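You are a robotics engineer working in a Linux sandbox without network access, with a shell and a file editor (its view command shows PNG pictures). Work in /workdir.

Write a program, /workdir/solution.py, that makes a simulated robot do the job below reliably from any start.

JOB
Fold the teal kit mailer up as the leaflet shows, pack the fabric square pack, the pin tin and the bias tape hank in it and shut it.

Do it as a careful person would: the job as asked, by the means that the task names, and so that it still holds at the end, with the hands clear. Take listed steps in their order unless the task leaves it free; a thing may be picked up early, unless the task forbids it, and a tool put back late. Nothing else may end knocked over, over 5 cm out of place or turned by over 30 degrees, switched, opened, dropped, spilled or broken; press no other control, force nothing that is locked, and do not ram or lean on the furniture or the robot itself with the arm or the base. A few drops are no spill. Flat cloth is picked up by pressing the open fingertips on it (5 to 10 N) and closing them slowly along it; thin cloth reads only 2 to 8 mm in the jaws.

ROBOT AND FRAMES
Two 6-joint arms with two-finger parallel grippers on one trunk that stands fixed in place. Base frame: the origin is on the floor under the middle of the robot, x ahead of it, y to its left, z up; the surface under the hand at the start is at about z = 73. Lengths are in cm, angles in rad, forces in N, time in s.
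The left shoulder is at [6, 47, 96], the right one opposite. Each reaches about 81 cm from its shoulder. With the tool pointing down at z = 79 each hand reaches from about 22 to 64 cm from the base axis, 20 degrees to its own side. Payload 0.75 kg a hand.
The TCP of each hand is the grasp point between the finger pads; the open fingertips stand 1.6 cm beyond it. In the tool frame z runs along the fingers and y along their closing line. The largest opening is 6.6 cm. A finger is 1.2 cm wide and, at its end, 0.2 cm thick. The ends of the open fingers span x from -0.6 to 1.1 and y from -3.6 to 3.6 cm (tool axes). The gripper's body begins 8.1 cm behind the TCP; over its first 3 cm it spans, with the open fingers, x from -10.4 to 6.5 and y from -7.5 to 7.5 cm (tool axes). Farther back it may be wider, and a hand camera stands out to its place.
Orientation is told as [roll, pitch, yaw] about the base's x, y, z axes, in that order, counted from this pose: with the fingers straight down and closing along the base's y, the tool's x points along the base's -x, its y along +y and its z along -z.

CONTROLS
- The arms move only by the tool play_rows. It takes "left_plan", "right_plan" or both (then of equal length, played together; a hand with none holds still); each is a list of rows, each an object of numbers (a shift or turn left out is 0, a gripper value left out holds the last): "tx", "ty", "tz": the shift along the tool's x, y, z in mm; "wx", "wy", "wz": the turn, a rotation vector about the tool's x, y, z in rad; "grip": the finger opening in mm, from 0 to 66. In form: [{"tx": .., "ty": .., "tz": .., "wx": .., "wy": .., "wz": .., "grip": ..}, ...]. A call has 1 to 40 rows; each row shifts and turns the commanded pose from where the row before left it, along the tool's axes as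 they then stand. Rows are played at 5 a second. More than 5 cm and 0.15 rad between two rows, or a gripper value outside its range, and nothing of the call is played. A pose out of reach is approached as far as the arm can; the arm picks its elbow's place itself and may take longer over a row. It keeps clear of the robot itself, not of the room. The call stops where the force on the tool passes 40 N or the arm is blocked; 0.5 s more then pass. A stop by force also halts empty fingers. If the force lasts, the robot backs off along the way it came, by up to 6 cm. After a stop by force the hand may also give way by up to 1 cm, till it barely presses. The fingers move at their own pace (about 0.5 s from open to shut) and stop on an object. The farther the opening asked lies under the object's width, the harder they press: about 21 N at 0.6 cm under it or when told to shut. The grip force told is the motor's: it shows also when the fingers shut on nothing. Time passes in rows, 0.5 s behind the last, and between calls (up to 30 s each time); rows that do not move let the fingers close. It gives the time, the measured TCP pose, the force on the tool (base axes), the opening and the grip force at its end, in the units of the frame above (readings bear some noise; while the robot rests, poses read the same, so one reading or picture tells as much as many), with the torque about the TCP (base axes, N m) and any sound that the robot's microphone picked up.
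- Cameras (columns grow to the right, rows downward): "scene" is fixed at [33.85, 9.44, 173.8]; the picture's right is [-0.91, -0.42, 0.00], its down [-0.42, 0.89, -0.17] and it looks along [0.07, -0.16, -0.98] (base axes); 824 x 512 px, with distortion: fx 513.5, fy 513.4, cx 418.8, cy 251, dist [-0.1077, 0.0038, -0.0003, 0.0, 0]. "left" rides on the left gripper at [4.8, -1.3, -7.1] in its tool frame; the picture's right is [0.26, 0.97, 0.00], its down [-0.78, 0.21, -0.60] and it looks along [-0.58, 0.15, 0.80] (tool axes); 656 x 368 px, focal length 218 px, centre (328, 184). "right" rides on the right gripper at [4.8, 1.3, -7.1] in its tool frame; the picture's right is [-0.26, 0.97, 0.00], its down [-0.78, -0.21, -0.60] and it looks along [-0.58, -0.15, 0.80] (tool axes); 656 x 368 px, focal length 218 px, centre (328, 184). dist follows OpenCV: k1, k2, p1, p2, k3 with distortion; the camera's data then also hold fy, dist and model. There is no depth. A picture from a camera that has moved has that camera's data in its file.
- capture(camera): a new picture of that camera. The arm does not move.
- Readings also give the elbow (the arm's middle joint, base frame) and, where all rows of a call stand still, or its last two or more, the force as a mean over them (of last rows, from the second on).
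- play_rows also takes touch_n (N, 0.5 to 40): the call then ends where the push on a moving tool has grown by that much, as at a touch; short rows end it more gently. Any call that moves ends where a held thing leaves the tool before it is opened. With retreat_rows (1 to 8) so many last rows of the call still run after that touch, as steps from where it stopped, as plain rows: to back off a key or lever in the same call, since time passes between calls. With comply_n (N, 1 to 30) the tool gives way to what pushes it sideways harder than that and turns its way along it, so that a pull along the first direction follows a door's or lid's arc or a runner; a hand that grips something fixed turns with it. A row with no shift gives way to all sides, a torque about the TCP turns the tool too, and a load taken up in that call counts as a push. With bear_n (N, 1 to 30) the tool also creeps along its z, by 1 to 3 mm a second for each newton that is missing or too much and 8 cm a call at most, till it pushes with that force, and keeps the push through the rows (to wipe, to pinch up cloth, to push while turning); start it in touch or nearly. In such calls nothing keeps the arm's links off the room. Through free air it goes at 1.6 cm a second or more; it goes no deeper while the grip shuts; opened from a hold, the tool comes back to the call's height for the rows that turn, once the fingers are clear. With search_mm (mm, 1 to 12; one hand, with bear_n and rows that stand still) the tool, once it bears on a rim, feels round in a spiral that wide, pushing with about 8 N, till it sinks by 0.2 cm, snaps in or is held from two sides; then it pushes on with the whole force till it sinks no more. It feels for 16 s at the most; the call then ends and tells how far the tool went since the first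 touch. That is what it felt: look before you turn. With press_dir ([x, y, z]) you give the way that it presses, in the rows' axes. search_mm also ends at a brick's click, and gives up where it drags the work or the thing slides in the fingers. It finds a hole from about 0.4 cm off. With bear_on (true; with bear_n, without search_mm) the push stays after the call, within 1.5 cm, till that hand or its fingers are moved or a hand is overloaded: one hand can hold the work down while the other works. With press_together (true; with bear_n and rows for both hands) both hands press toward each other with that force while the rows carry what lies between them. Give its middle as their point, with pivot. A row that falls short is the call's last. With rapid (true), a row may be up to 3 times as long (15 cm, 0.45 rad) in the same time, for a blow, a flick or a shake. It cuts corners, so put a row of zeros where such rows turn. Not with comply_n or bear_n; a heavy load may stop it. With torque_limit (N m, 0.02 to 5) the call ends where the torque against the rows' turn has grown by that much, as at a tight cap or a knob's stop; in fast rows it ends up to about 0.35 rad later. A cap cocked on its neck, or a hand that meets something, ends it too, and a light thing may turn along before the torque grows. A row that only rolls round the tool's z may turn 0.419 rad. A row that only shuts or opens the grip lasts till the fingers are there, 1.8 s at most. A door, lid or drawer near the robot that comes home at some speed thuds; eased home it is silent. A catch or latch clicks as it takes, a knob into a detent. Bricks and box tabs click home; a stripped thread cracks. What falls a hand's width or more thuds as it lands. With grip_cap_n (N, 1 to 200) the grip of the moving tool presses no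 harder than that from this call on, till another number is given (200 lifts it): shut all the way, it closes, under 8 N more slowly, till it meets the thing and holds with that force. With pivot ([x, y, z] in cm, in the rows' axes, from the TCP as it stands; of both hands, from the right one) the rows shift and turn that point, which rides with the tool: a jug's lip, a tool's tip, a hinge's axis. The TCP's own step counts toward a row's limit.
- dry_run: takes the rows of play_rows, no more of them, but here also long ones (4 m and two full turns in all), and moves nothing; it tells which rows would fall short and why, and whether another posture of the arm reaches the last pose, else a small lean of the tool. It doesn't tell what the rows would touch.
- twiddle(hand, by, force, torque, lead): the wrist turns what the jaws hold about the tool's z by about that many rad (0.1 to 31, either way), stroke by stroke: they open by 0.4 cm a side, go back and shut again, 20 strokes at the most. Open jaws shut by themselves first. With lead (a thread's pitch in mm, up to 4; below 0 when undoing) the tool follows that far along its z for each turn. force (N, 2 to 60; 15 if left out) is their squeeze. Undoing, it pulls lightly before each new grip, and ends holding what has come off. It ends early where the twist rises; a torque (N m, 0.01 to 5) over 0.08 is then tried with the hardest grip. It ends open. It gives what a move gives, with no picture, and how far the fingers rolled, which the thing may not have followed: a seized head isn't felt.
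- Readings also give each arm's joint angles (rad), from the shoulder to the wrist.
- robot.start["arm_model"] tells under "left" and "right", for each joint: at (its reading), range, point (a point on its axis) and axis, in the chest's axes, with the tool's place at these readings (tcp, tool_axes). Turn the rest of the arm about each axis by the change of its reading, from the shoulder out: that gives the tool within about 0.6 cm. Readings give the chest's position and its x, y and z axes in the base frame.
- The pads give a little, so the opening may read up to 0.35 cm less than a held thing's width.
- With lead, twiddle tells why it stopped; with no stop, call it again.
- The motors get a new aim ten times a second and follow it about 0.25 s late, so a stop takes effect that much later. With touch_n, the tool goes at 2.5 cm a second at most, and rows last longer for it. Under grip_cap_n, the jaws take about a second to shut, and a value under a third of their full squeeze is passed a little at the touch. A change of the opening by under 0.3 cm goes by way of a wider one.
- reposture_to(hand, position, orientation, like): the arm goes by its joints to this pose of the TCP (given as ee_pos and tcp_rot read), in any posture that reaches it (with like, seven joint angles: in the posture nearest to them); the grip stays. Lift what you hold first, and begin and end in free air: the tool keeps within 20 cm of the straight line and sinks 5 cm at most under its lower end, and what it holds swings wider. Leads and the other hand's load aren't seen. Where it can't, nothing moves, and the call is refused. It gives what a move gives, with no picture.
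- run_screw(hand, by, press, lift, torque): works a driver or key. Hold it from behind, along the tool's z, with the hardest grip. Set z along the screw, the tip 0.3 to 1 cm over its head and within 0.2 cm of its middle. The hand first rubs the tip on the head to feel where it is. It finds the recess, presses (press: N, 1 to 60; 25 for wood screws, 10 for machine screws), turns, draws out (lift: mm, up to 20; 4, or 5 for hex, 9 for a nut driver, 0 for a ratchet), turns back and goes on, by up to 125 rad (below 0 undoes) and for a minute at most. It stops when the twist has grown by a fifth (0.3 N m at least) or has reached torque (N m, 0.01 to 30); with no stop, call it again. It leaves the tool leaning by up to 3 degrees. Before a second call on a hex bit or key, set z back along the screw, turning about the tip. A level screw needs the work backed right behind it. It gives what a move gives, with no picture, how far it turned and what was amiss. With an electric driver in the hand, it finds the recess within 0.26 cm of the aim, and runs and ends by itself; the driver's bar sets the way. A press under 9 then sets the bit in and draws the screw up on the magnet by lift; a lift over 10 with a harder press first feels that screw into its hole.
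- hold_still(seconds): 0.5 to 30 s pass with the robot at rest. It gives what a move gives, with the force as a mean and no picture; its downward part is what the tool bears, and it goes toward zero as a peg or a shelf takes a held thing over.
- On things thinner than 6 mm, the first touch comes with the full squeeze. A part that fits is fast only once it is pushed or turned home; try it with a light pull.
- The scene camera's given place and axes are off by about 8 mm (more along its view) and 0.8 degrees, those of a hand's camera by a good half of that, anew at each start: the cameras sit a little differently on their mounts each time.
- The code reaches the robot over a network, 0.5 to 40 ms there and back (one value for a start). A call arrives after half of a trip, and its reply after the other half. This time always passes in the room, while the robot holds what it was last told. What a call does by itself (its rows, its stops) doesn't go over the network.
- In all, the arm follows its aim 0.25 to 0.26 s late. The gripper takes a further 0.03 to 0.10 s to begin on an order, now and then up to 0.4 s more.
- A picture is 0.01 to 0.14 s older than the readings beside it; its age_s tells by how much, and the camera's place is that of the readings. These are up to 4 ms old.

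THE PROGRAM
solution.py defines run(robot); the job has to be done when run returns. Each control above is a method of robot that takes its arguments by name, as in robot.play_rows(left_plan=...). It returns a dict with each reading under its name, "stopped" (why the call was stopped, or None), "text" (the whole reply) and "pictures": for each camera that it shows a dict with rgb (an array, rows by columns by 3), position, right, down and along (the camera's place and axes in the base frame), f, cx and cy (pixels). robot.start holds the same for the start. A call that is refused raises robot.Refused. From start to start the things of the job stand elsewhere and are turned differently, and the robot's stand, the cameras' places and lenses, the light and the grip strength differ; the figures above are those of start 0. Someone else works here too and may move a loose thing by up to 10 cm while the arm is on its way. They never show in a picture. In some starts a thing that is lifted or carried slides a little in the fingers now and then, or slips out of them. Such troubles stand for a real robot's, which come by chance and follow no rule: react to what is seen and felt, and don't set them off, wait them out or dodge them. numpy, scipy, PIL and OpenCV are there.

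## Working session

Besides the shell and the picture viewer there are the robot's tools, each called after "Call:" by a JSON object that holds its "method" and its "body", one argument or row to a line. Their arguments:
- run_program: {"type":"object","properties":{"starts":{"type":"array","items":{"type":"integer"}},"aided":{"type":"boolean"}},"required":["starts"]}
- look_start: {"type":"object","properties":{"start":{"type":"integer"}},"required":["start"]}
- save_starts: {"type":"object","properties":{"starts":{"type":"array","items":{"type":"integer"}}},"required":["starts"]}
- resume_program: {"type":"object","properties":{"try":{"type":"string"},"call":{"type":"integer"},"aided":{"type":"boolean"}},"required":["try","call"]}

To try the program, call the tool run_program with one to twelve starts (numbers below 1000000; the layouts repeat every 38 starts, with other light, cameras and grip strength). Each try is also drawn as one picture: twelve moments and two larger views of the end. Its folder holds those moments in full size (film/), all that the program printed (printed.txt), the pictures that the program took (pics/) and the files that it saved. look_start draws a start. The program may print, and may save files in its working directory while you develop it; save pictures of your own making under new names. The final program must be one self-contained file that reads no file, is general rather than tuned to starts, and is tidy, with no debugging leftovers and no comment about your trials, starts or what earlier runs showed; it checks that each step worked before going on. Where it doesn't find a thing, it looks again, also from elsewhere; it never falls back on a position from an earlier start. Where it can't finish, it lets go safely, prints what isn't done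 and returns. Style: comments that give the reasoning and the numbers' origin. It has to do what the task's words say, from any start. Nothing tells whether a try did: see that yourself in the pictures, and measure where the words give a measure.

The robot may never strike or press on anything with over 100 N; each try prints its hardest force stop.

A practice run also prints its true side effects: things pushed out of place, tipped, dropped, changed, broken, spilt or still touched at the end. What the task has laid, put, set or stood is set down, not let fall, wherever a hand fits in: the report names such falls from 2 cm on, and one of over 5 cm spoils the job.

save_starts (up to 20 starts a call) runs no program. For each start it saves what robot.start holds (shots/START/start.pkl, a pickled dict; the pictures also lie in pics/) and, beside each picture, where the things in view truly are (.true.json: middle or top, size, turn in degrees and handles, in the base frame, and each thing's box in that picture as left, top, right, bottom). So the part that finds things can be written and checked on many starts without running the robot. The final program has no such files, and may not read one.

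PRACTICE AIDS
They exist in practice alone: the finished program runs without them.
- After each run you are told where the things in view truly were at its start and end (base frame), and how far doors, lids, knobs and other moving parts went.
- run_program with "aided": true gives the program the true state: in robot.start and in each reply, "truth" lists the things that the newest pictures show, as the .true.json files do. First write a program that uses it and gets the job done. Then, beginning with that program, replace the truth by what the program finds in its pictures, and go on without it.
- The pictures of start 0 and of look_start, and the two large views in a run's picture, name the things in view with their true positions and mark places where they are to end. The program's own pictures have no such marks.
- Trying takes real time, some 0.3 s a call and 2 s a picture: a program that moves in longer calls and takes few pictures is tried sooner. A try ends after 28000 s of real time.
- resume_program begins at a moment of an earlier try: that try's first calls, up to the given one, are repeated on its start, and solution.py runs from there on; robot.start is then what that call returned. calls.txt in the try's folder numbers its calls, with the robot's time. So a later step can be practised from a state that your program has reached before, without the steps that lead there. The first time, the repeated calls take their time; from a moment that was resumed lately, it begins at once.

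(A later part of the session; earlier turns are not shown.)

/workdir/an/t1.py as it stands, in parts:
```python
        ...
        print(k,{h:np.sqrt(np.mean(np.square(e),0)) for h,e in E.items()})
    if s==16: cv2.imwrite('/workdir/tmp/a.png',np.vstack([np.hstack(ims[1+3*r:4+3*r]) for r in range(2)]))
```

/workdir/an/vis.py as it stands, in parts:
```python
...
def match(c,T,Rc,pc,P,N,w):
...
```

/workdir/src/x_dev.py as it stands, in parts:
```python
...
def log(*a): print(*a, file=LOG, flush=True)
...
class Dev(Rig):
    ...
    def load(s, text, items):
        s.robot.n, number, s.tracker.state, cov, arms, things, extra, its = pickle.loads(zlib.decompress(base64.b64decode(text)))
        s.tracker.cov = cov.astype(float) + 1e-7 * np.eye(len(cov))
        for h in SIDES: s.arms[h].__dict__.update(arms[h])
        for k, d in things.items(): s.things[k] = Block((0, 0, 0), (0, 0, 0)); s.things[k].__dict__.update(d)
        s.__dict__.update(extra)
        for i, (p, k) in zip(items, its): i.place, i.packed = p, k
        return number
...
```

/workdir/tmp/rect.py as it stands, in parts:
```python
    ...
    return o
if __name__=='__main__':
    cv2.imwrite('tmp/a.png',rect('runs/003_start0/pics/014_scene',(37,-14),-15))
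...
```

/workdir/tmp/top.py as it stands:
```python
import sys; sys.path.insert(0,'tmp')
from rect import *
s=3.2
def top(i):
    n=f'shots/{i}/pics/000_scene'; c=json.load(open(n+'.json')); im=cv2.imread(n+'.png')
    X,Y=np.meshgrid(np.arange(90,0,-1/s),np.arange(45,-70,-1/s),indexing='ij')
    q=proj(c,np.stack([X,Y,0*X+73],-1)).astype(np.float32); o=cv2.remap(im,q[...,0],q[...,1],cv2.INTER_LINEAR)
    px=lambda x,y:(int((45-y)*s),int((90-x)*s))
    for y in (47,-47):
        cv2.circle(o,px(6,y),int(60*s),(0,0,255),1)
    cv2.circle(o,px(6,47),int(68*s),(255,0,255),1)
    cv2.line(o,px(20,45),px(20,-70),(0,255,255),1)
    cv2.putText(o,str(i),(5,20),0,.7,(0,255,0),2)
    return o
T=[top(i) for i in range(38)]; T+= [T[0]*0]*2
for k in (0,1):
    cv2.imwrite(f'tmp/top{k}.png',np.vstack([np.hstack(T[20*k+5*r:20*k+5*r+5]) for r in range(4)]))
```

```bash
cd /workdir; cat > an/lg.py <<'E'
"""lg.py RUN [from to] : condensed log"""
import sys,glob,re
f=glob.glob(f'/workdir/runs/{sys.argv[1]}')[0]+'/log.txt'
a,b=(int(sys.argv[2]),int(sys.argv[3])) if len(sys.argv)>3 else (None,None)
last=0
for l in open(f):
    l=l.rstrip(); m=re.match(r'(\d+) ',l)
    if m: last=int(m[1])
    l=l.replace('the force on the tool passed its limit at 40 N (the readings are from after the stop); the commanded','40N').replace('out of reach, approached as far as the arm can','OOR').replace('; the commanded pose is now the measured one','')
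    if a is not None:
        if a<=last<=b and not re.match(r'\d+ (park|back_off)',l): print(l[:230])
    elif l.startswith('==') or (l.startswith('--') and 'try 1' not in l) or any(k in l for k in ('MISPL','stopped','OOR')) or ('carry' in l and 'LOOK' in l): print(l[:200])
E
python an/lg.py 080_start0 | cut -c1-170
```

```text
== find the mailer call 0 t 0.0
== lift the left inner panel call 22 t 54.1
24 press_on:1000 LOOK r(0.92,0.28) MISPLACED 36.9,-13.8,-15.8 err -0.1,0.2,-0.8
-- try 2 call 32
39 carry:1071 LOOK s(0.81,0.01) r(0.00,144.96) ok 37.5,-16.4,-10.6 err -0.1,0.2,-0.6
42 carry:1071 LOOK s(0.81,0.01) r(0.00,143.38) ok 37.9,-17.8,-7.2 err -0.2,0.2,-0.2
45 carry:1071 LOOK s(0.81,0.01) r(0.00,141.78) ok 38.0,-18.3,-6.0 err -0.2,0.2,-1.0
-- try 3 call 58
== lift the right inner panel call 69 t 132.6
71 press_on:1000 LOOK r(0.00,70.39) MISPLACED 37.5,-18.0,-4.8 err -0.5,0.3,-0.8
-- try 2 call 79
86 carry:1071 LOOK s(0.80,0.01) r(0.00,143.65) ok 37.9,-17.4,-4.7 err -0.4,0.3,-0.7
89 carry:1071 LOOK s(0.80,0.01) r(0.00,143.52) ok 38.0,-16.8,-4.8 err -0.4,0.2,-0.8
-- try 3 call 102
== lift the right wing panel call 113 t 205.1
115 press_on:1000 LOOK r(0.00,132.39) MISPLACED 38.1,-17.2,-5.0 err -0.3,0.1,0.0
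-- try 2 call 123
130 carry:1071 LOOK s(0.81,0.01) r(0.00,144.36) ok 34.4,-17.2,-6.1 err -0.4,0.2,-0.1
133 carry:1071 LOOK s(0.81,0.00) r(0.01,143.32) ok 32.8,-17.1,-6.3 err -0.3,0.2,-0.3
136 carry:1071 LOOK s(0.82,0.00) r(0.02,140.91) ok 32.4,-17.1,-5.5 err -0.3,0.1,-0.5
-- try 3 call 149
== lift the back wall call 160 t 276.9
== lift the front panel call 176 t 322.5
180 press_on:1000 LOOK r(0.00,149.50) MISPLACED 31.9,-17.7,-8.2 err -0.1,-0.0,-0.2
-- try 2 call 188
195 carry:1071 LOOK s(0.81,0.00) r(0.00,154.40) ok 36.8,-16.6,-7.4 err -0.3,0.1,-0.4
198 carry:1071 LOOK s(0.81,0.00) r(0.00,152.90) ok 37.4,-16.8,-7.6 err -0.2,0.1,-0.6
201 carry:1071 LOOK s(0.81,0.01) r(0.00,150.77) ok 38.1,-17.7,-7.7 err -0.3,0.2,-0.7
-- try 3 call 214
-- try 4 call 225
== stand the back wall up call 236 t 430.4
== stand the front wall up call 251 t 491.7
== fold the left back ear in call 258 t 529.2
266 carry:1071 LOOK s(0.73,0.00) r(0.98,0.01) ok 36.6,-17.8,8.0 err -0.2,0.1,-1.0 LFE:-13/-9
== fold the left front ear in call 274 t 573.3
== fold the right back ear in call 281 t 593.2
== fold the right front ear in call 293 t 631.1
== raise the right flap call 300 t 651.3
== crease the right flap call 307 t 674.0
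== lock the right wall call 326 t 715.5
335 close:1356 r -1.9,-7.0,4.2 e 0.5,-0.2,0.3 F 4,0,1 g2.79 H -3,4,13 stopped in row 2 (right hand): the held thing left the tool |37.3,-17.0,11.0,0.1,0.0| RT=70 RI=76
== raise the left flap call 345 t 739.1
352 bend:1119 l -0.2,18.4,5.0 e 0.2,8.1,-5.8 F 1,1,-5 g0.19 H 0,1,11 left hand OOR: row 13 (row 13: the arm can't take that pose from this posture; short by 0.5 cm an LT=
354 bend:1121 l -0.1,18.3,5.2 e 0.3,0.9,-8.0 F 1,3,-5 g0.19 H 0,0,13 left hand OOR: row 1 (row 1: the arm can't take that pose from this posture; short by 3.0 cm and  LO=
-- try 2 call 356
359 carry:1071 LOOK s(0.64,0.01) r(0.99,0.00) ok 36.6,-17.7,8.7 err -0.1,0.0,-0.3
362 carry:1071 LOOK s(0.64,0.01) r(0.98,0.00) ok 36.5,-17.6,7.4 err -0.2,0.0,-0.6 LI:28/31
365 carry:1071 LOOK s(0.64,0.01) r(0.98,0.01) ok 36.5,-17.5,6.4 err -0.2,0.0,-0.6 LI:29/32 RO:86/90
-- try 3 call 373
== crease the left flap call 380 t 828.9
383 carry:1071 LOOK s(0.62,0.00) r(0.98,0.00) ok 37.0,-12.4,-11.3 err -0.2,0.1,-0.3 RT:76/80
386 carry:1071 LOOK s(0.57,0.00) r(0.98,0.00) ok 36.1,-11.3,2.4 err -0.1,0.0,-0.6 RO:86/90 RT:76/80
== lock the left wall call 406 t 883.9
420 close:1368 l -1.4,9.4,0.8 e 0.0,0.0,0.0 F 2,-5,1 g3.09 stopped in row 2 (left hand): 40N pose is n |36.3,-11.8,0.0,0.0,0.0|
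== pack the fabric square pack call 428 t 918.9
435 carry:1071 LOOK s(0.52,0.05) r(0.97,0.00) ok 37.6,-5.2,-0.6 err 0.7,0.1,0.4 F:83/87 LFE:83/90 RFE:83/90 RT:71/80
438 carry:1071 LOOK s(0.51,0.06) r(0.96,0.00) ok 36.4,-4.0,-0.5 err 0.9,0.2,0.5 F:82/87 LFE:83/90
== pack the pin tin call 455 t 974.4
== pack the bias tape hank call 471 t 1014.0
482 pack:1542 LOOK l(0.92,0.25) MISPLACED 35.8,-4.6,-0.9 err 0.2,0.1,1.1
-- try 2 call 493
== shut the lid call 508 t 1112.2
515 carry:1071 LOOK s(0.46,0.07) r(0.96,0.02) ok 43.0,-1.8,-17.8 err 0.7,-0.1,1.2 LFE:83/90 LT:75/81 RFE:81/90 RBE:84/90
518 carry:1071 LOOK s(0.46,0.08) r(0.95,0.02) ok 43.1,-1.9,-17.6 err 0.9,-0.2,1.4 LFE:83/90 LT:75/81 RBE:81/90
521 carry:1071 LOOK s(0.46,0.08) r(0.95,0.02) ok 42.5,-1.7,-19.4 err 0.9,-0.2,0.6 F:84/88 LFE:83/90 LT:75/81 RBE:80/90
534 carry:1071 LOOK s(0.43,0.02) l(0.97,0.02) r(0.97,0.01) ok 41.7,-1.2,-13.2 err 0.4,0.0,-0.2 LBE:83/90 LT:75/81 LW:91/96 RBE:84/90 RW:91/95
```

View /workdir/runs/080_start0/film.png

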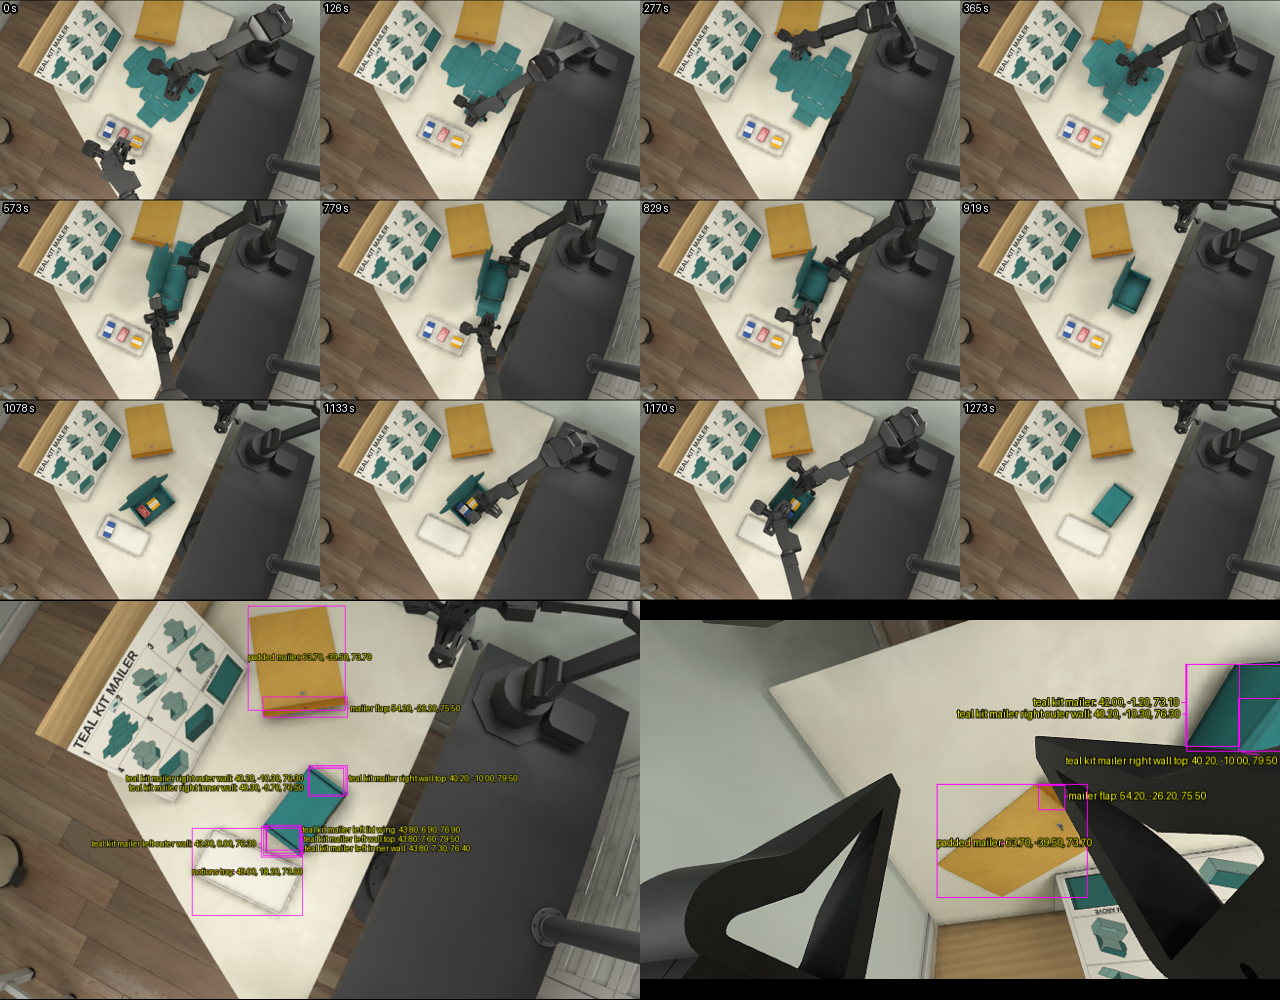

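```bash
cd /workdir; ls runs/080_start0/pics | wc -l; ls runs/080_start0/pics | sed -n 1,6p; python - <<'E'
import pickle,glob,cv2,numpy as np
fits,seen=pickle.load(open('runs/080_start0/fits.pkl','rb'))
ps=sorted(glob.glob('runs/080_start0/pics/*.png'))
print(len(seen),len(ps))
for p,(rec,st,c) in zip(ps[-len(seen):],seen):
    if rec[1]=='scene' and 250<rec[0]<400:
        im=cv2.imread(p).astype(float); m=((im[...,1]-im[...,0])/(im[...,1]+im[...,0]+20)>.35)&(im[...,2]>130); m[200:]=0; m[:,:300]=0
        ys,xs=np.nonzero(m); print(rec[0],p[-16:],c,len(xs),xs.min(),ys.max())
E
python an/lg.py 080_start0 280 365 | cut -c1-200
```

```text
386
000_left.json
000_left.png
000_right.json
000_right.png
000_scene.json
000_scene.png
190 193
257 cs/290_scene.png bend:1122 5197 339 115
265 cs/298_scene.png carry:1071 5422 339 118
273 cs/306_scene.png bend:1122 5355 339 121
280 cs/313_scene.png bend:1122 5360 339 121
292 cs/326_scene.png bend:1122 5362 324 148
299 cs/333_scene.png bend:1122 5340 324 148
306 cs/340_scene.png bend:1122 5363 323 147
344 cs/379_scene.png close:1370 5533 323 147
355 cs/391_scene.png bend:1122 5444 323 147
358 cs/394_scene.png carry:1071 5446 323 147
361 cs/397_scene.png carry:1071 5507 323 147
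364 cs/400_scene.png carry:1071 5497 323 147
372 cs/408_scene.png bend:1122 5612 323 147
379 cs/415_scene.png bend:1122 5513 323 147
382 cs/418_scene.png carry:1071 5671 323 147
385 cs/421_scene.png carry:1071 5620 323 147
281 bend:1122 LOOK s(0.70,0.01) l(0.90,0.00) ok 36.7,-18.1,8.9 err -0.1,-0.2,-0.1 [LFE=82]
== fold the right back ear in call 281 t 593.2
-- try 1 call 281
282 let_go:1049 r -5.9,-5.0,8.7 e -0.1,0.3,-0.1 F 6,3,-6 g4.02 F=87
284 pinch_wall:1007 l -5.6,5.8,8.1 e 0.1,0.0,-0.2 F -5,15,2 g4.01
285 pinch_wall:1008 LOOK l(0.97,0.01) ok 36.7,-17.9,8.6 err -0.2,-0.1,-0.4
286 pinch_wall:1010 l -5.5,3.2,3.5 e 0.1,0.2,-0.1 F 2,-7,13 g0.19 |37.1,-17.8,9.0,0.0,0.0| F=90
287 bend:1115 r 9.7,-15.2,3.3 e 0.2,0.1,0.1 F 2,-0,5 g0.00 H 0,-6,12
288 bend:1116 LOOK r(0.95,0.00) ok 36.7,-17.9,7.7 err -0.4,-0.1,-1.3
289 bend:1119 r 3.3,-6.6,3.0 e 0.1,-0.1,-0.2 F 2,-1,3 g0.00 H -0,-5,13 RBE=133 B=76
291 bend:1121 r 2.7,-14.6,6.2 e -0.1,0.1,-0.1 F 6,0,-6 g0.00 H -0,-2,12 RBE=78 B=72
293 bend:1122 LOOK s(0.74,0.00) r(0.61,0.09) ok 36.6,-17.9,8.1 err -0.4,-0.1,-0.9 RBE:74/78 [RBE=74]
== fold the right front ear in call 293 t 631.1
-- try 1 call 293
294 bend:1115 r -8.6,-15.0,6.7 e -0.3,-0.0,-0.0 F 2,-1,4 g0.00 H -0,-2,12
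295 bend:1116 LOOK r(0.92,0.00) ok 37.1,-17.5,7.2 err 0.1,0.3,-1.8
296 bend:1119 r -2.6,-6.0,3.4 e 0.3,-0.1,-0.0 F -6,-3,3 g0.00 H 0,-1,14 RFE=141
298 bend:1121 r -2.3,-13.9,6.9 e -0.0,0.1,-0.0 F 6,1,-6 g0.00 H -0,-2,13 RFE=83
300 bend:1122 LOOK s(0.73,0.01) r(0.89,0.00) ok 36.9,-17.8,8.5 err -0.2,0.0,-0.5 [RFE=82]
== raise the right flap call 300 t 651.3
-- try 1 call 300
301 bend:1115 r -0.6,-23.6,3.7 e 0.3,0.0,0.0 F 1,-1,3 g3.43 H -0,-2,14
302 bend:1116 LOOK r(0.92,0.00) ok 36.8,-17.7,8.4 err -0.3,0.1,-0.6
303 bend:1119 r -0.3,-10.5,10.7 e 0.1,-0.3,-0.0 F -0,-3,-3 g0.20 H -0,-1,15 heard: thud RI=-3 RT=-3 RO=86 RFE=89 RBE=88
305 bend:1121 r -0.4,-17.4,13.2 e 0.0,-0.0,-0.0 F -0,1,-6 g2.98 H -0,-1,13 RI=14 RT=-0 RFE=86 RO=47 RBE=78
307 bend:1122 LOOK s(0.74,0.01) r(0.93,0.01) ok 36.8,-17.5,8.1 err -0.3,0.2,-0.9 [RO=48] [RT=-3] [RI=15]
== crease the right flap call 307 t 674.0
-- try 1 call 307
308 let_go:1049 l -5.9,5.5,9.1 e 0.0,-0.1,0.3 F 5,-18,-4 g3.99 F=87 RFE=84
310 pinch_lid:1019 l 13.1,16.2,13.6 e 0.1,0.0,-0.0 F -8,7,3 g4.98
311 pinch_lid:1020 LOOK l(0.95,0.01) ok 36.9,-17.7,8.5 err -0.2,0.0,-0.5
312 pinch_lid:1022 l 6.3,7.3,10.7 e 0.2,0.1,-0.1 F 3,-4,12 g0.22 L=3 B=85
313 crease:1332 r -0.2,-16.8,4.9 e 0.1,0.0,0.0 F -6,0,4 g0.00 H 1,-3,12 RO=44 RBE=81
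314 crease:1333 LOOK r(0.96,0.00) ok 37.1,-17.5,8.5 err -0.0,0.3,-0.5 RBE:76/81
315 crease:1336 r -0.2,-16.8,4.8 e 0.1,-0.0,-0.1 F -5,2,4 g0.00 H 1,-3,11
316 crease:1336 r -0.5,-15.8,6.1 e -0.1,-0.0,-0.1 F 5,-3,-6 g0.00 H 2,-2,11
317 crease:1336 r -0.4,-12.7,8.2 e 0.0,-0.5,-0.2 F 7,-4,-2 g0.00 H 1,-1,12 RI=-2 RT=-2 RO=71 RBE=87 RFE=87
318 crease:1336 r -0.5,-9.2,8.3 e -0.1,-0.3,-0.2 F 1,-3,4 g0.00 H 3,-1,11 |36.7,-17.6,7.0,0.4,2.0| RT=4 RI=5 RO=90 RBE=90 RFE=91 L=6 B=83
319 crease:1336 r -0.2,-8.8,7.6 e 0.2,-1.1,-0.3 F -7,-8,7 g0.00 H 3,-0,13 |36.9,-17.5,8.0,0.1,0.0| RT=12 RI=17 RBE=102 RFE=109
320 crease:1337 l 6.2,7.8,10.5 e 0.9,0.6,-0.3 F 6,-5,5 g0.25 H -6,-6,5 |36.9,-17.2,8.0,0.1,0.0| RT=10 L=8
321 crease:1338 r -0.2,-8.1,7.4 e 0.2,-0.6,0.0 F -7,-7,14 g0.00 H 6,-5,6 RT=34 RI=20
322 crease:1338 r -0.3,-7.3,6.7 e 0.1,-0.2,-0.5 F 3,-4,9 g0.00 H 6,-5,5 RT=81 RBE=94 RFE=96 F=85
323 crease:1338 r -0.3,-7.3,6.6 e 0.1,-0.3,-0.1 F 1,-6,19 g0.00 H 5,-4,5 RT=86 RI=13
325 crease:1340 r 1.7,-12.5,7.6 e 0.2,-0.1,-0.0 F -3,1,-4 g0.00 H 3,-1,6 RI=5 RT=53 RO=51 RBE=83 L=7 RFE=83 B=85
326 crease:1342 LOOK r(0.96,0.00) ok 37.1,-17.0,8.3 err 0.1,0.2,-0.7 RBE:76/83 RI:40/5 [RO=50] [RT=54] [RI=40]
== lock the right wall call 326 t 715.5
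-- try 1 call 326
327 close:1350 l 7.0,7.5,10.5 e 0.8,0.3,-0.2 F -4,3,17 g0.23 |37.1,-17.2,9.0,0.2,1.0| RBE=80 L=-2 B=82
328 close:1352 r -3.4,-12.2,10.3 e -0.3,-0.0,-0.2 F 1,-2,3 g5.66 H -4,3,17
329 close:1353 LOOK r(0.88,0.01) ok 37.2,-16.7,8.8 err -0.0,0.5,-1.2 RFE:87/83 RBE:76/80 RT:49/53
330 close:1356 r -2.5,-8.8,7.9 e 0.2,-0.1,0.1 F -6,-1,7 g5.65 H -3,2,16 |37.3,-17.2,10.0,0.2,1.0| RT=79 RI=19 RO=63 RBE=83
331 close:1356 r -2.4,-7.2,7.4 e 0.1,-0.1,0.0 F 3,-1,-5 g4.81 H -3,2,16 RT=77 RFE=87 RO=78 RBE=87
332 close:1356 r -2.4,-5.9,6.5 e 0.2,-0.5,0.0 F -3,-4,-4 g4.33 H -2,2,16 RFE=91 RI=26 RO=90 RBE=98
333 close:1356 r -2.3,-6.2,5.3 e 0.3,-0.2,0.2 F -6,-3,5 g3.54 H -1,2,18 |37.1,-17.0,10.0,0.1,0.0| RT=75 RFE=89 RI=49 RBE=93
335 close:1356 r -1.9,-7.0,4.2 e 0.5,-0.2,0.3 F 4,0,1 g2.79 H -3,4,13 stopped in row 2 (right hand): the held thing left the tool |37.3,-17.0,11.0,0.1,0.0| RT=70 RI=76
336 close:1357 l 6.1,7.8,10.6 e 1.0,0.6,-0.1 F 8,-7,-1 g0.23 |37.0,-16.8,12.0,0.1,0.0| RT=76 RI=71 RO=88 RBE=89 L=2
337 close:1358 r -0.7,-6.7,3.4 e 0.9,0.1,0.8 F -4,-3,4 g2.89 H 7,-6,-2 RT=83 B=84
338 close:1358 r 0.0,-6.8,2.4 e 0.9,0.2,0.7 F -3,-1,4 g2.98 H 7,-8,-1 RI=72 RT=86
339 close:1359 r 0.1,-8.8,2.4 e 1.0,0.3,1.0 F 1,2,11 g0.90 H 6,-6,-0 RI=110 RO=90 RT=70
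340 close:1363 r 0.1,-8.8,2.4 e 1.0,0.1,1.0 F 2,-2,22 g0.92 H 6,-6,-1 RI=106 RT=74 L=0
341 close:1363 r 0.1,-8.8,2.4 e 1.0,0.2,1.0 F -4,-6,23 g0.94 H 6,-6,-1 heard: click, click RI=101 RT=80
342 close:1368 r -1.5,-9.4,8.9 e 0.4,0.0,0.5 F 3,2,-6 g3.94 H 6,-4,-2
343 let_go:1049 l 5.2,12.4,14.4 e -0.1,-0.4,1.4 F 7,-10,-6 g4.02 |36.2,-17.6,10.0,0.0,0.0|
345 close:1370 LOOK s(0.65,0.00) r(0.98,0.00) ok 36.2,-17.4,9.9 err -0.0,0.2,-0.1 RBE:78/90 [RO=90] [RT=79] [RI=100]
== raise the left flap call 345 t 739.1
-- try 1 call 345
347 pinch_wall:1007 r -5.6,-5.8,8.5 e 0.1,-0.0,0.1 F 2,0,4 g3.94
348 pinch_wall:1008 LOOK r(0.97,0.00) ok 36.1,-17.4,9.6 err -0.1,0.2,-0.4
349 pinch_wall:1010 r -5.2,-3.0,3.6 e 0.4,0.0,0.1 F 3,3,11 g0.23 |36.8,-17.5,10.0,0.0,0.0| F=88
350 bend:1115 l -0.7,23.7,3.5 e 0.2,0.1,-0.0 F -4,6,7 g3.43 H 2,1,10
351 bend:1116 LOOK l(0.96,0.00) ok 36.5,-17.9,9.3 err -0.3,-0.3,-0.7
352 bend:1119 l -0.2,18.4,5.0 e 0.2,8.1,-5.8 F 1,1,-5 g0.19 H 0,1,11 left hand OOR: row 13 (row 13: the arm can't take that pose from this posture; short by 0.5 cm an LT=2 LO=17
354 bend:1121 l -0.1,18.3,5.2 e 0.3,0.9,-8.0 F 1,3,-5 g0.19 H 0,0,13 left hand OOR: row 1 (row 1: the arm can't take that pose from this posture; short by 3.0 cm and  LO=19
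356 bend:1122 LOOK s(0.64,0.02) l(0.97,0.12) ok 36.5,-17.8,10.3 err -0.3,-0.2,0.3 LO:5/19 [LO=5] [LT=1] [LI=30]
-- try 2 call 356
357 carry:1068 r -5.6,-2.5,3.7 e 0.6,-0.9,0.1 F 3,-8,7 g0.38 |36.7,-17.7,9.0,0.1,1.0|
359 carry:1071 LOOK s(0.64,0.01) r(0.99,0.00) ok 36.6,-17.7,8.7 err -0.1,0.0,-0.3
360 carry:1068 r -5.9,-2.5,3.7 e 0.8,-1.1,0.1 F 4,-11,5 g0.51
362 carry:1071 LOOK s(0.64,0.01) r(0.98,0.00) ok 36.5,-17.6,7.4 err -0.2,0.0,-0.6 LI:28/31
363 carry:1068 r -5.9,-2.5,3.7 e 0.8,-1.2,0.1 F 2,-11,10 g0.60 |36.7,-17.5,7.0,0.3,3.0| F=85
365 carry:1071 LOOK s(0.64,0.01) r(0.98,0.01) ok 36.5,-17.5,6.4 err -0.2,0.0,-0.6 LI:29/32 RO:86/90
```

```bash
cd /workdir; cat > an/mont.py <<'E'
"""mont.py RUN call[:cam] ... -> tmp/a.png ; pictures by dev call number"""
import sys,glob,pickle,cv2,numpy as np,os
def pics(run):
    d=glob.glob(f'/workdir/runs/{run}')[0]
    fits,seen=pickle.load(open(d+'/fits.pkl','rb'))
    ps=sorted(glob.glob(d+'/pics/*.png'),key=lambda p:int(os.path.basename(p).split('_')[0]))
    ps=ps[-len(seen):]
    return fits,seen,{s[0][0]:p for p,s in zip(ps,seen)}
if __name__=='__main__':
    fits,seen,P=pics(sys.argv[1]); ims=[]
    for a in sys.argv[2:]:
        n=min(P,key=lambda k:abs(k-int(a))); im=cv2.resize(cv2.imread(P[n]),(656,380)); cv2.putText(im,f'{n} '+os.path.basename(P[n]),(5,20),0,.6,(0,0,255),2); ims.append(im)
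    if len(ims)%2: ims.append(0*ims[0])
    cv2.imwrite('/workdir/tmp/a.png',np.vstack([np.hstack(ims[i:i+2]) for i in range(0,len(ims),2)]))
E
python an/mont.py 080_start0 280 288 292 293
```

```text
(no output)
```

View /workdir/tmp/a.png

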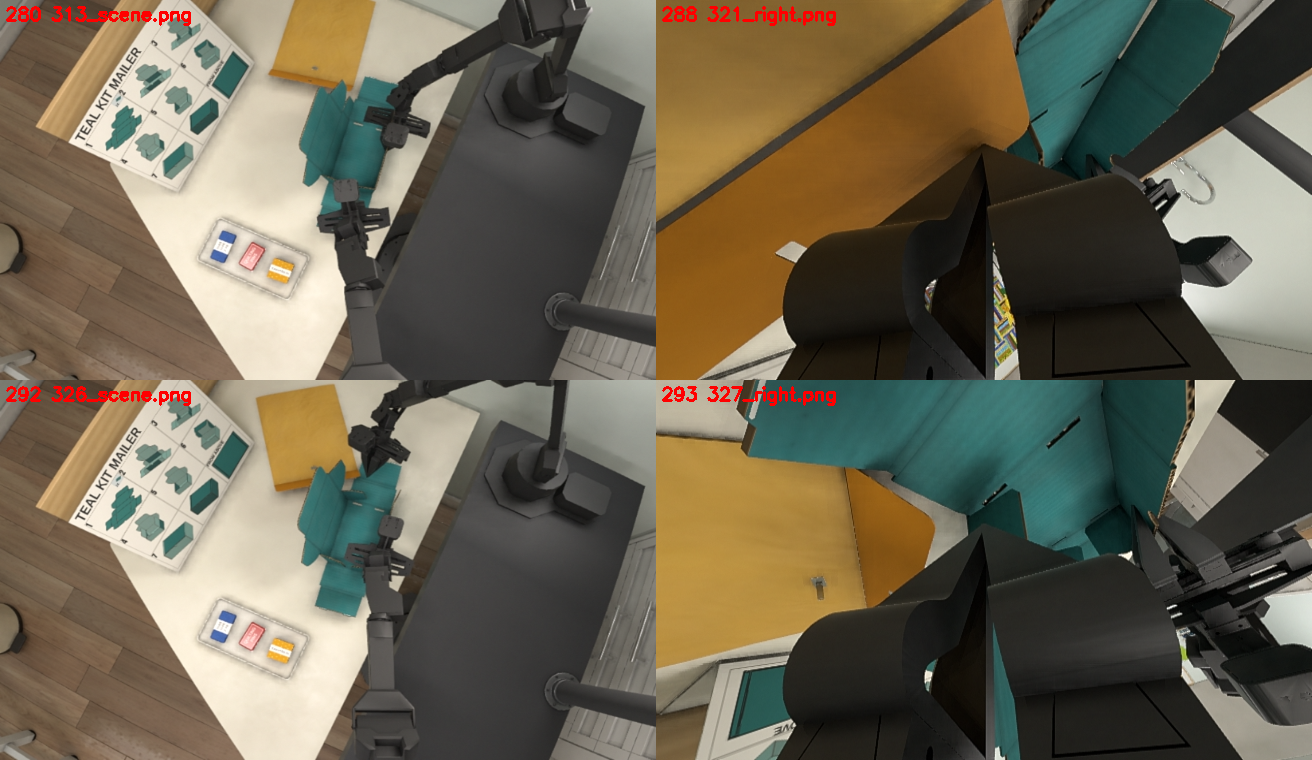

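```bash
cd /workdir; ls shots | wc -l; ls shots/0 shots/0/pics; python - <<'E'
import json,glob
f=glob.glob('shots/0/pics/*scene.true.json')[0]
t=json.load(open(f)); t=t if isinstance(t,list) else t.get('things',t)
for k in t:
    if 'teal' not in k['name']: print(k)
for n in range(38):
    t=json.load(open(glob.glob(f'shots/{n}/pics/*scene.true.json')[0])); t=t if isinstance(t,list) else t.get('things',t)
    d={k['name']:k for k in t}
    g=lambda s:(d[s]['centre'],d[s].get('yaw'),d[s].get('now')) if s in d else None
    print(n,'box',g('teal kit mailer')[0][:2],(g('teal kit mailer')[1]+270)%360-180,'env',g('padded mailer'),'flap',g('mailer flap'),'tray',g('notions tray'))
E
```

```text
38
shots/0:
pics
start.pkl

shots/0/pics:
000_left.json
000_left.png
000_left.true.json
000_right.json
000_right.png
000_right.true.json
000_scene.json
000_scene.png
000_scene.true.json
{'name': 'fabric square pack', 'centre': [41.3, 18.1, 74.2], 'size': [5.1, 5.1, 1.7], 'yaw': -85.0, 'tilt': 0, 'foot_top_z': [73.4, 75.1], 'box': [335, 347, 370, 382]}
{'name': 'pin tin', 'centre': [49.1, 17.9, 74.2], 'size': [6.6, 4.0, 1.6], 'yaw': -94.0, 'tilt': 0, 'foot_top_z': [73.4, 75.0], 'box': [299, 325, 334, 357]}
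{'name': 'bias tape hank', 'centre': [56.6, 18.7, 74.2], 'size': [7.8, 3.8, 1.6], 'yaw': -86.0, 'tilt': 0, 'foot_top_z': [73.4, 75.0], 'box': [263, 310, 298, 355]}
{'name': 'notions tray', 'centre': [48.8, 18.3, 73.6], 'size': [12.5, 25.0, 1.2], 'yaw': -89.0, 'tilt': 0, 'foot_top_z': [73.0, 74.2], 'box': [247, 293, 389, 405]}
0 box [37.0, -14.0] -15.0 env None flap None tray ([48.8, 18.3, 73.6], -89.0, None)
1 box [29.2, -19.2] -5.0 env None flap None tray ([42.4, 8.8, 73.6], 1.0, None)
2 box [31.8, -23.8] -16.0 env None flap None tray ([41.0, 12.7, 73.6], -4.0, None)
3 box [29.4, -20.9] 15.0 env None flap None tray ([38.8, 17.3, 73.6], 103.0, None)
4 box [29.0, -16.6] -16.0 env None flap None tray ([47.1, 7.8, 73.6], 58.0, None)
5 box [31.8, -16.3] -13.0 env None flap None tray None
6 box [26.8, -5.5] -4.0 env None flap None tray ([42.7, 24.0, 73.6], 172.0, None)
7 box [38.2, -17.0] -15.0 env None flap None tray ([53.6, 13.6, 73.6], -164.0, None)
8 box [32.2, -17.1] 10.0 env None flap None tray ([49.5, 11.4, 73.6], -96.0, None)
9 box [26.6, -24.0] 17.0 env None flap None tray ([46.4, 7.4, 73.6], -143.0, None)
10 box [26.9, -12.0] -5.0 env None flap None tray ([35.8, 23.3, 73.6], -31.0, None)
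11 box [28.8, -15.6] 13.0 env None flap None tray ([48.5, 12.1, 73.6], -86.0, None)
12 box [38.2, -12.3] -12.0 env None flap None tray ([49.0, 22.6, 73.6], 117.0, None)
13 box [31.9, -18.2] -6.0 env None flap None tray ([47.9, 15.4, 73.6], -152.0, None)
14 box [38.6, -18.4] 1.0 env None flap None tray ([56.8, 10.4, 73.6], 106.0, None)
15 box [39.4, -20.1] 5.0 env None flap None tray None
16 box [33.5, -4.7] 3.0 env None flap None tray None
17 box [33.5, -10.6] -16.0 env None flap None tray None
18 box [32.2, -9.1] -2.0 env None flap None tray None
19 box [28.0, -14.3] -6.0 env None flap None tray ([47.8, 9.6, 73.6], -116.0, None)
20 box [27.7, -15.2] -10.0 env None flap None tray ([41.3, 20.4, 73.6], -96.0, None)
21 box [26.5, -5.3] 12.0 env None flap None tray ([47.0, 22.7, 73.6], 43.0, None)
22 box [31.7, -7.5] -20.0 env None flap None tray ([52.5, 20.1, 73.6], 76.0, None)
23 box [27.0, -15.4] 2.0 env None flap None tray ([49.0, 17.8, 73.6], 43.0, None)
24 box [31.9, -24.2] 18.0 env None flap None tray None
25 box [32.8, -15.3] 13.0 env None flap None tray ([40.6, 15.0, 73.6], 89.0, None)
26 box [29.1, -23.5] -23.0 env None flap None tray ([38.9, 9.8, 73.6], 101.0, None)
27 box [29.3, -9.2] -2.0 env None flap None tray ([36.7, 23.1, 73.6], 98.0, None)
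28 box [29.2, -15.3] 28.0 env None flap None tray None
29 box [33.6, -18.4] -5.0 env None flap None tray None
30 box [32.0, -27.4] -22.0 env None flap None tray ([45.1, 2.4, 73.6], -95.0, None)
31 box [38.9, -23.2] 1.0 env None flap None tray ([42.6, 9.5, 73.6], 105.0, None)
32 box [26.8, -14.7] 17.0 env None flap None tray ([37.1, 17.1, 73.6], 177.0, None)
33 box [32.3, -17.3] -1.0 env None flap None tray ([49.4, 11.0, 73.6], -97.0, None)
34 box [36.7, -13.9] -3.0 env None flap None tray ([38.7, 23.6, 73.6], 21.0, None)
35 box [33.0, -15.5] 30.0 env None flap None tray ([40.4, 18.4, 73.6], -87.0, None)
36 box [32.3, -18.3] 12.0 env None flap None tray ([50.0, 12.5, 73.6], -9.0, None)
37 box [27.7, -20.2] 13.0 env None flap None tray ([35.9, 13.7, 73.6], -35.0, None)
```

```bash
cd /workdir; cat an/lib.py an/top.py | head -60; python - <<'E'
import cv2,numpy as np
ims=[]
for n in range(38):
    im=cv2.imread(f'shots/{n}/pics/000_scene.png'); im=cv2.resize(im,(275,171),interpolation=cv2.INTER_AREA); cv2.putText(im,str(n),(3,15),0,.6,(0,0,255),2); ims.append(im)
ims+=[0*ims[0]]*2
cv2.imwrite('tmp/a.png',np.vstack([np.hstack(ims[i:i+5]) for i in range(0,40,5)]))
E
```

```text
import sys,pickle,time,glob,json
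for f in sorted(glob.glob('/workdir/src/[a-w]_*.py')): exec(compile(open(f).read(),f,'exec'))
np.set_printoptions(precision=2,suppress=True,linewidth=170)
def joints(h,p,R,at=TIP): return np.degrees(inverse(h,vec(*p)-R@at,R))
from lib import *
def rect(v,T,z=73.3,s=3.6):
    xs=np.arange(90,10,-1/s); ys=np.arange(42,-68,-1/s); G=np.dstack([*np.meshgrid(xs,ys,indexing='ij'),np.full((len(xs),len(ys)),z)])
    px=v.pixels(T.camera(v)[:2],G)[0].astype(np.float32); im=cv2.remap(v.data['rgb'],px[...,0],px[...,1],cv2.INTER_LINEAR)[...,::-1].copy()
    for x in range(20,90,10):
        for y in range(-60,41,10): cv2.circle(im,(int((42-y)*s),int((90-x)*s)),1,(0,0,255) if y else (255,0,0),-1)
    return im
if __name__=='__main__':
    ims=[]
    for i in map(int,sys.argv[1:]):
        st=pickle.load(open(f'../shots/{i}/start.pkl','rb')); im=rect(View('scene',st),Tracker()); cv2.putText(im,str(i),(3,18),0,.6,(0,255,255),2); ims.append(im)
    cv2.imwrite('../tmp/a.png',np.vstack([np.hstack(ims[k:k+4]) for k in range(0,len(ims),4)]))
```

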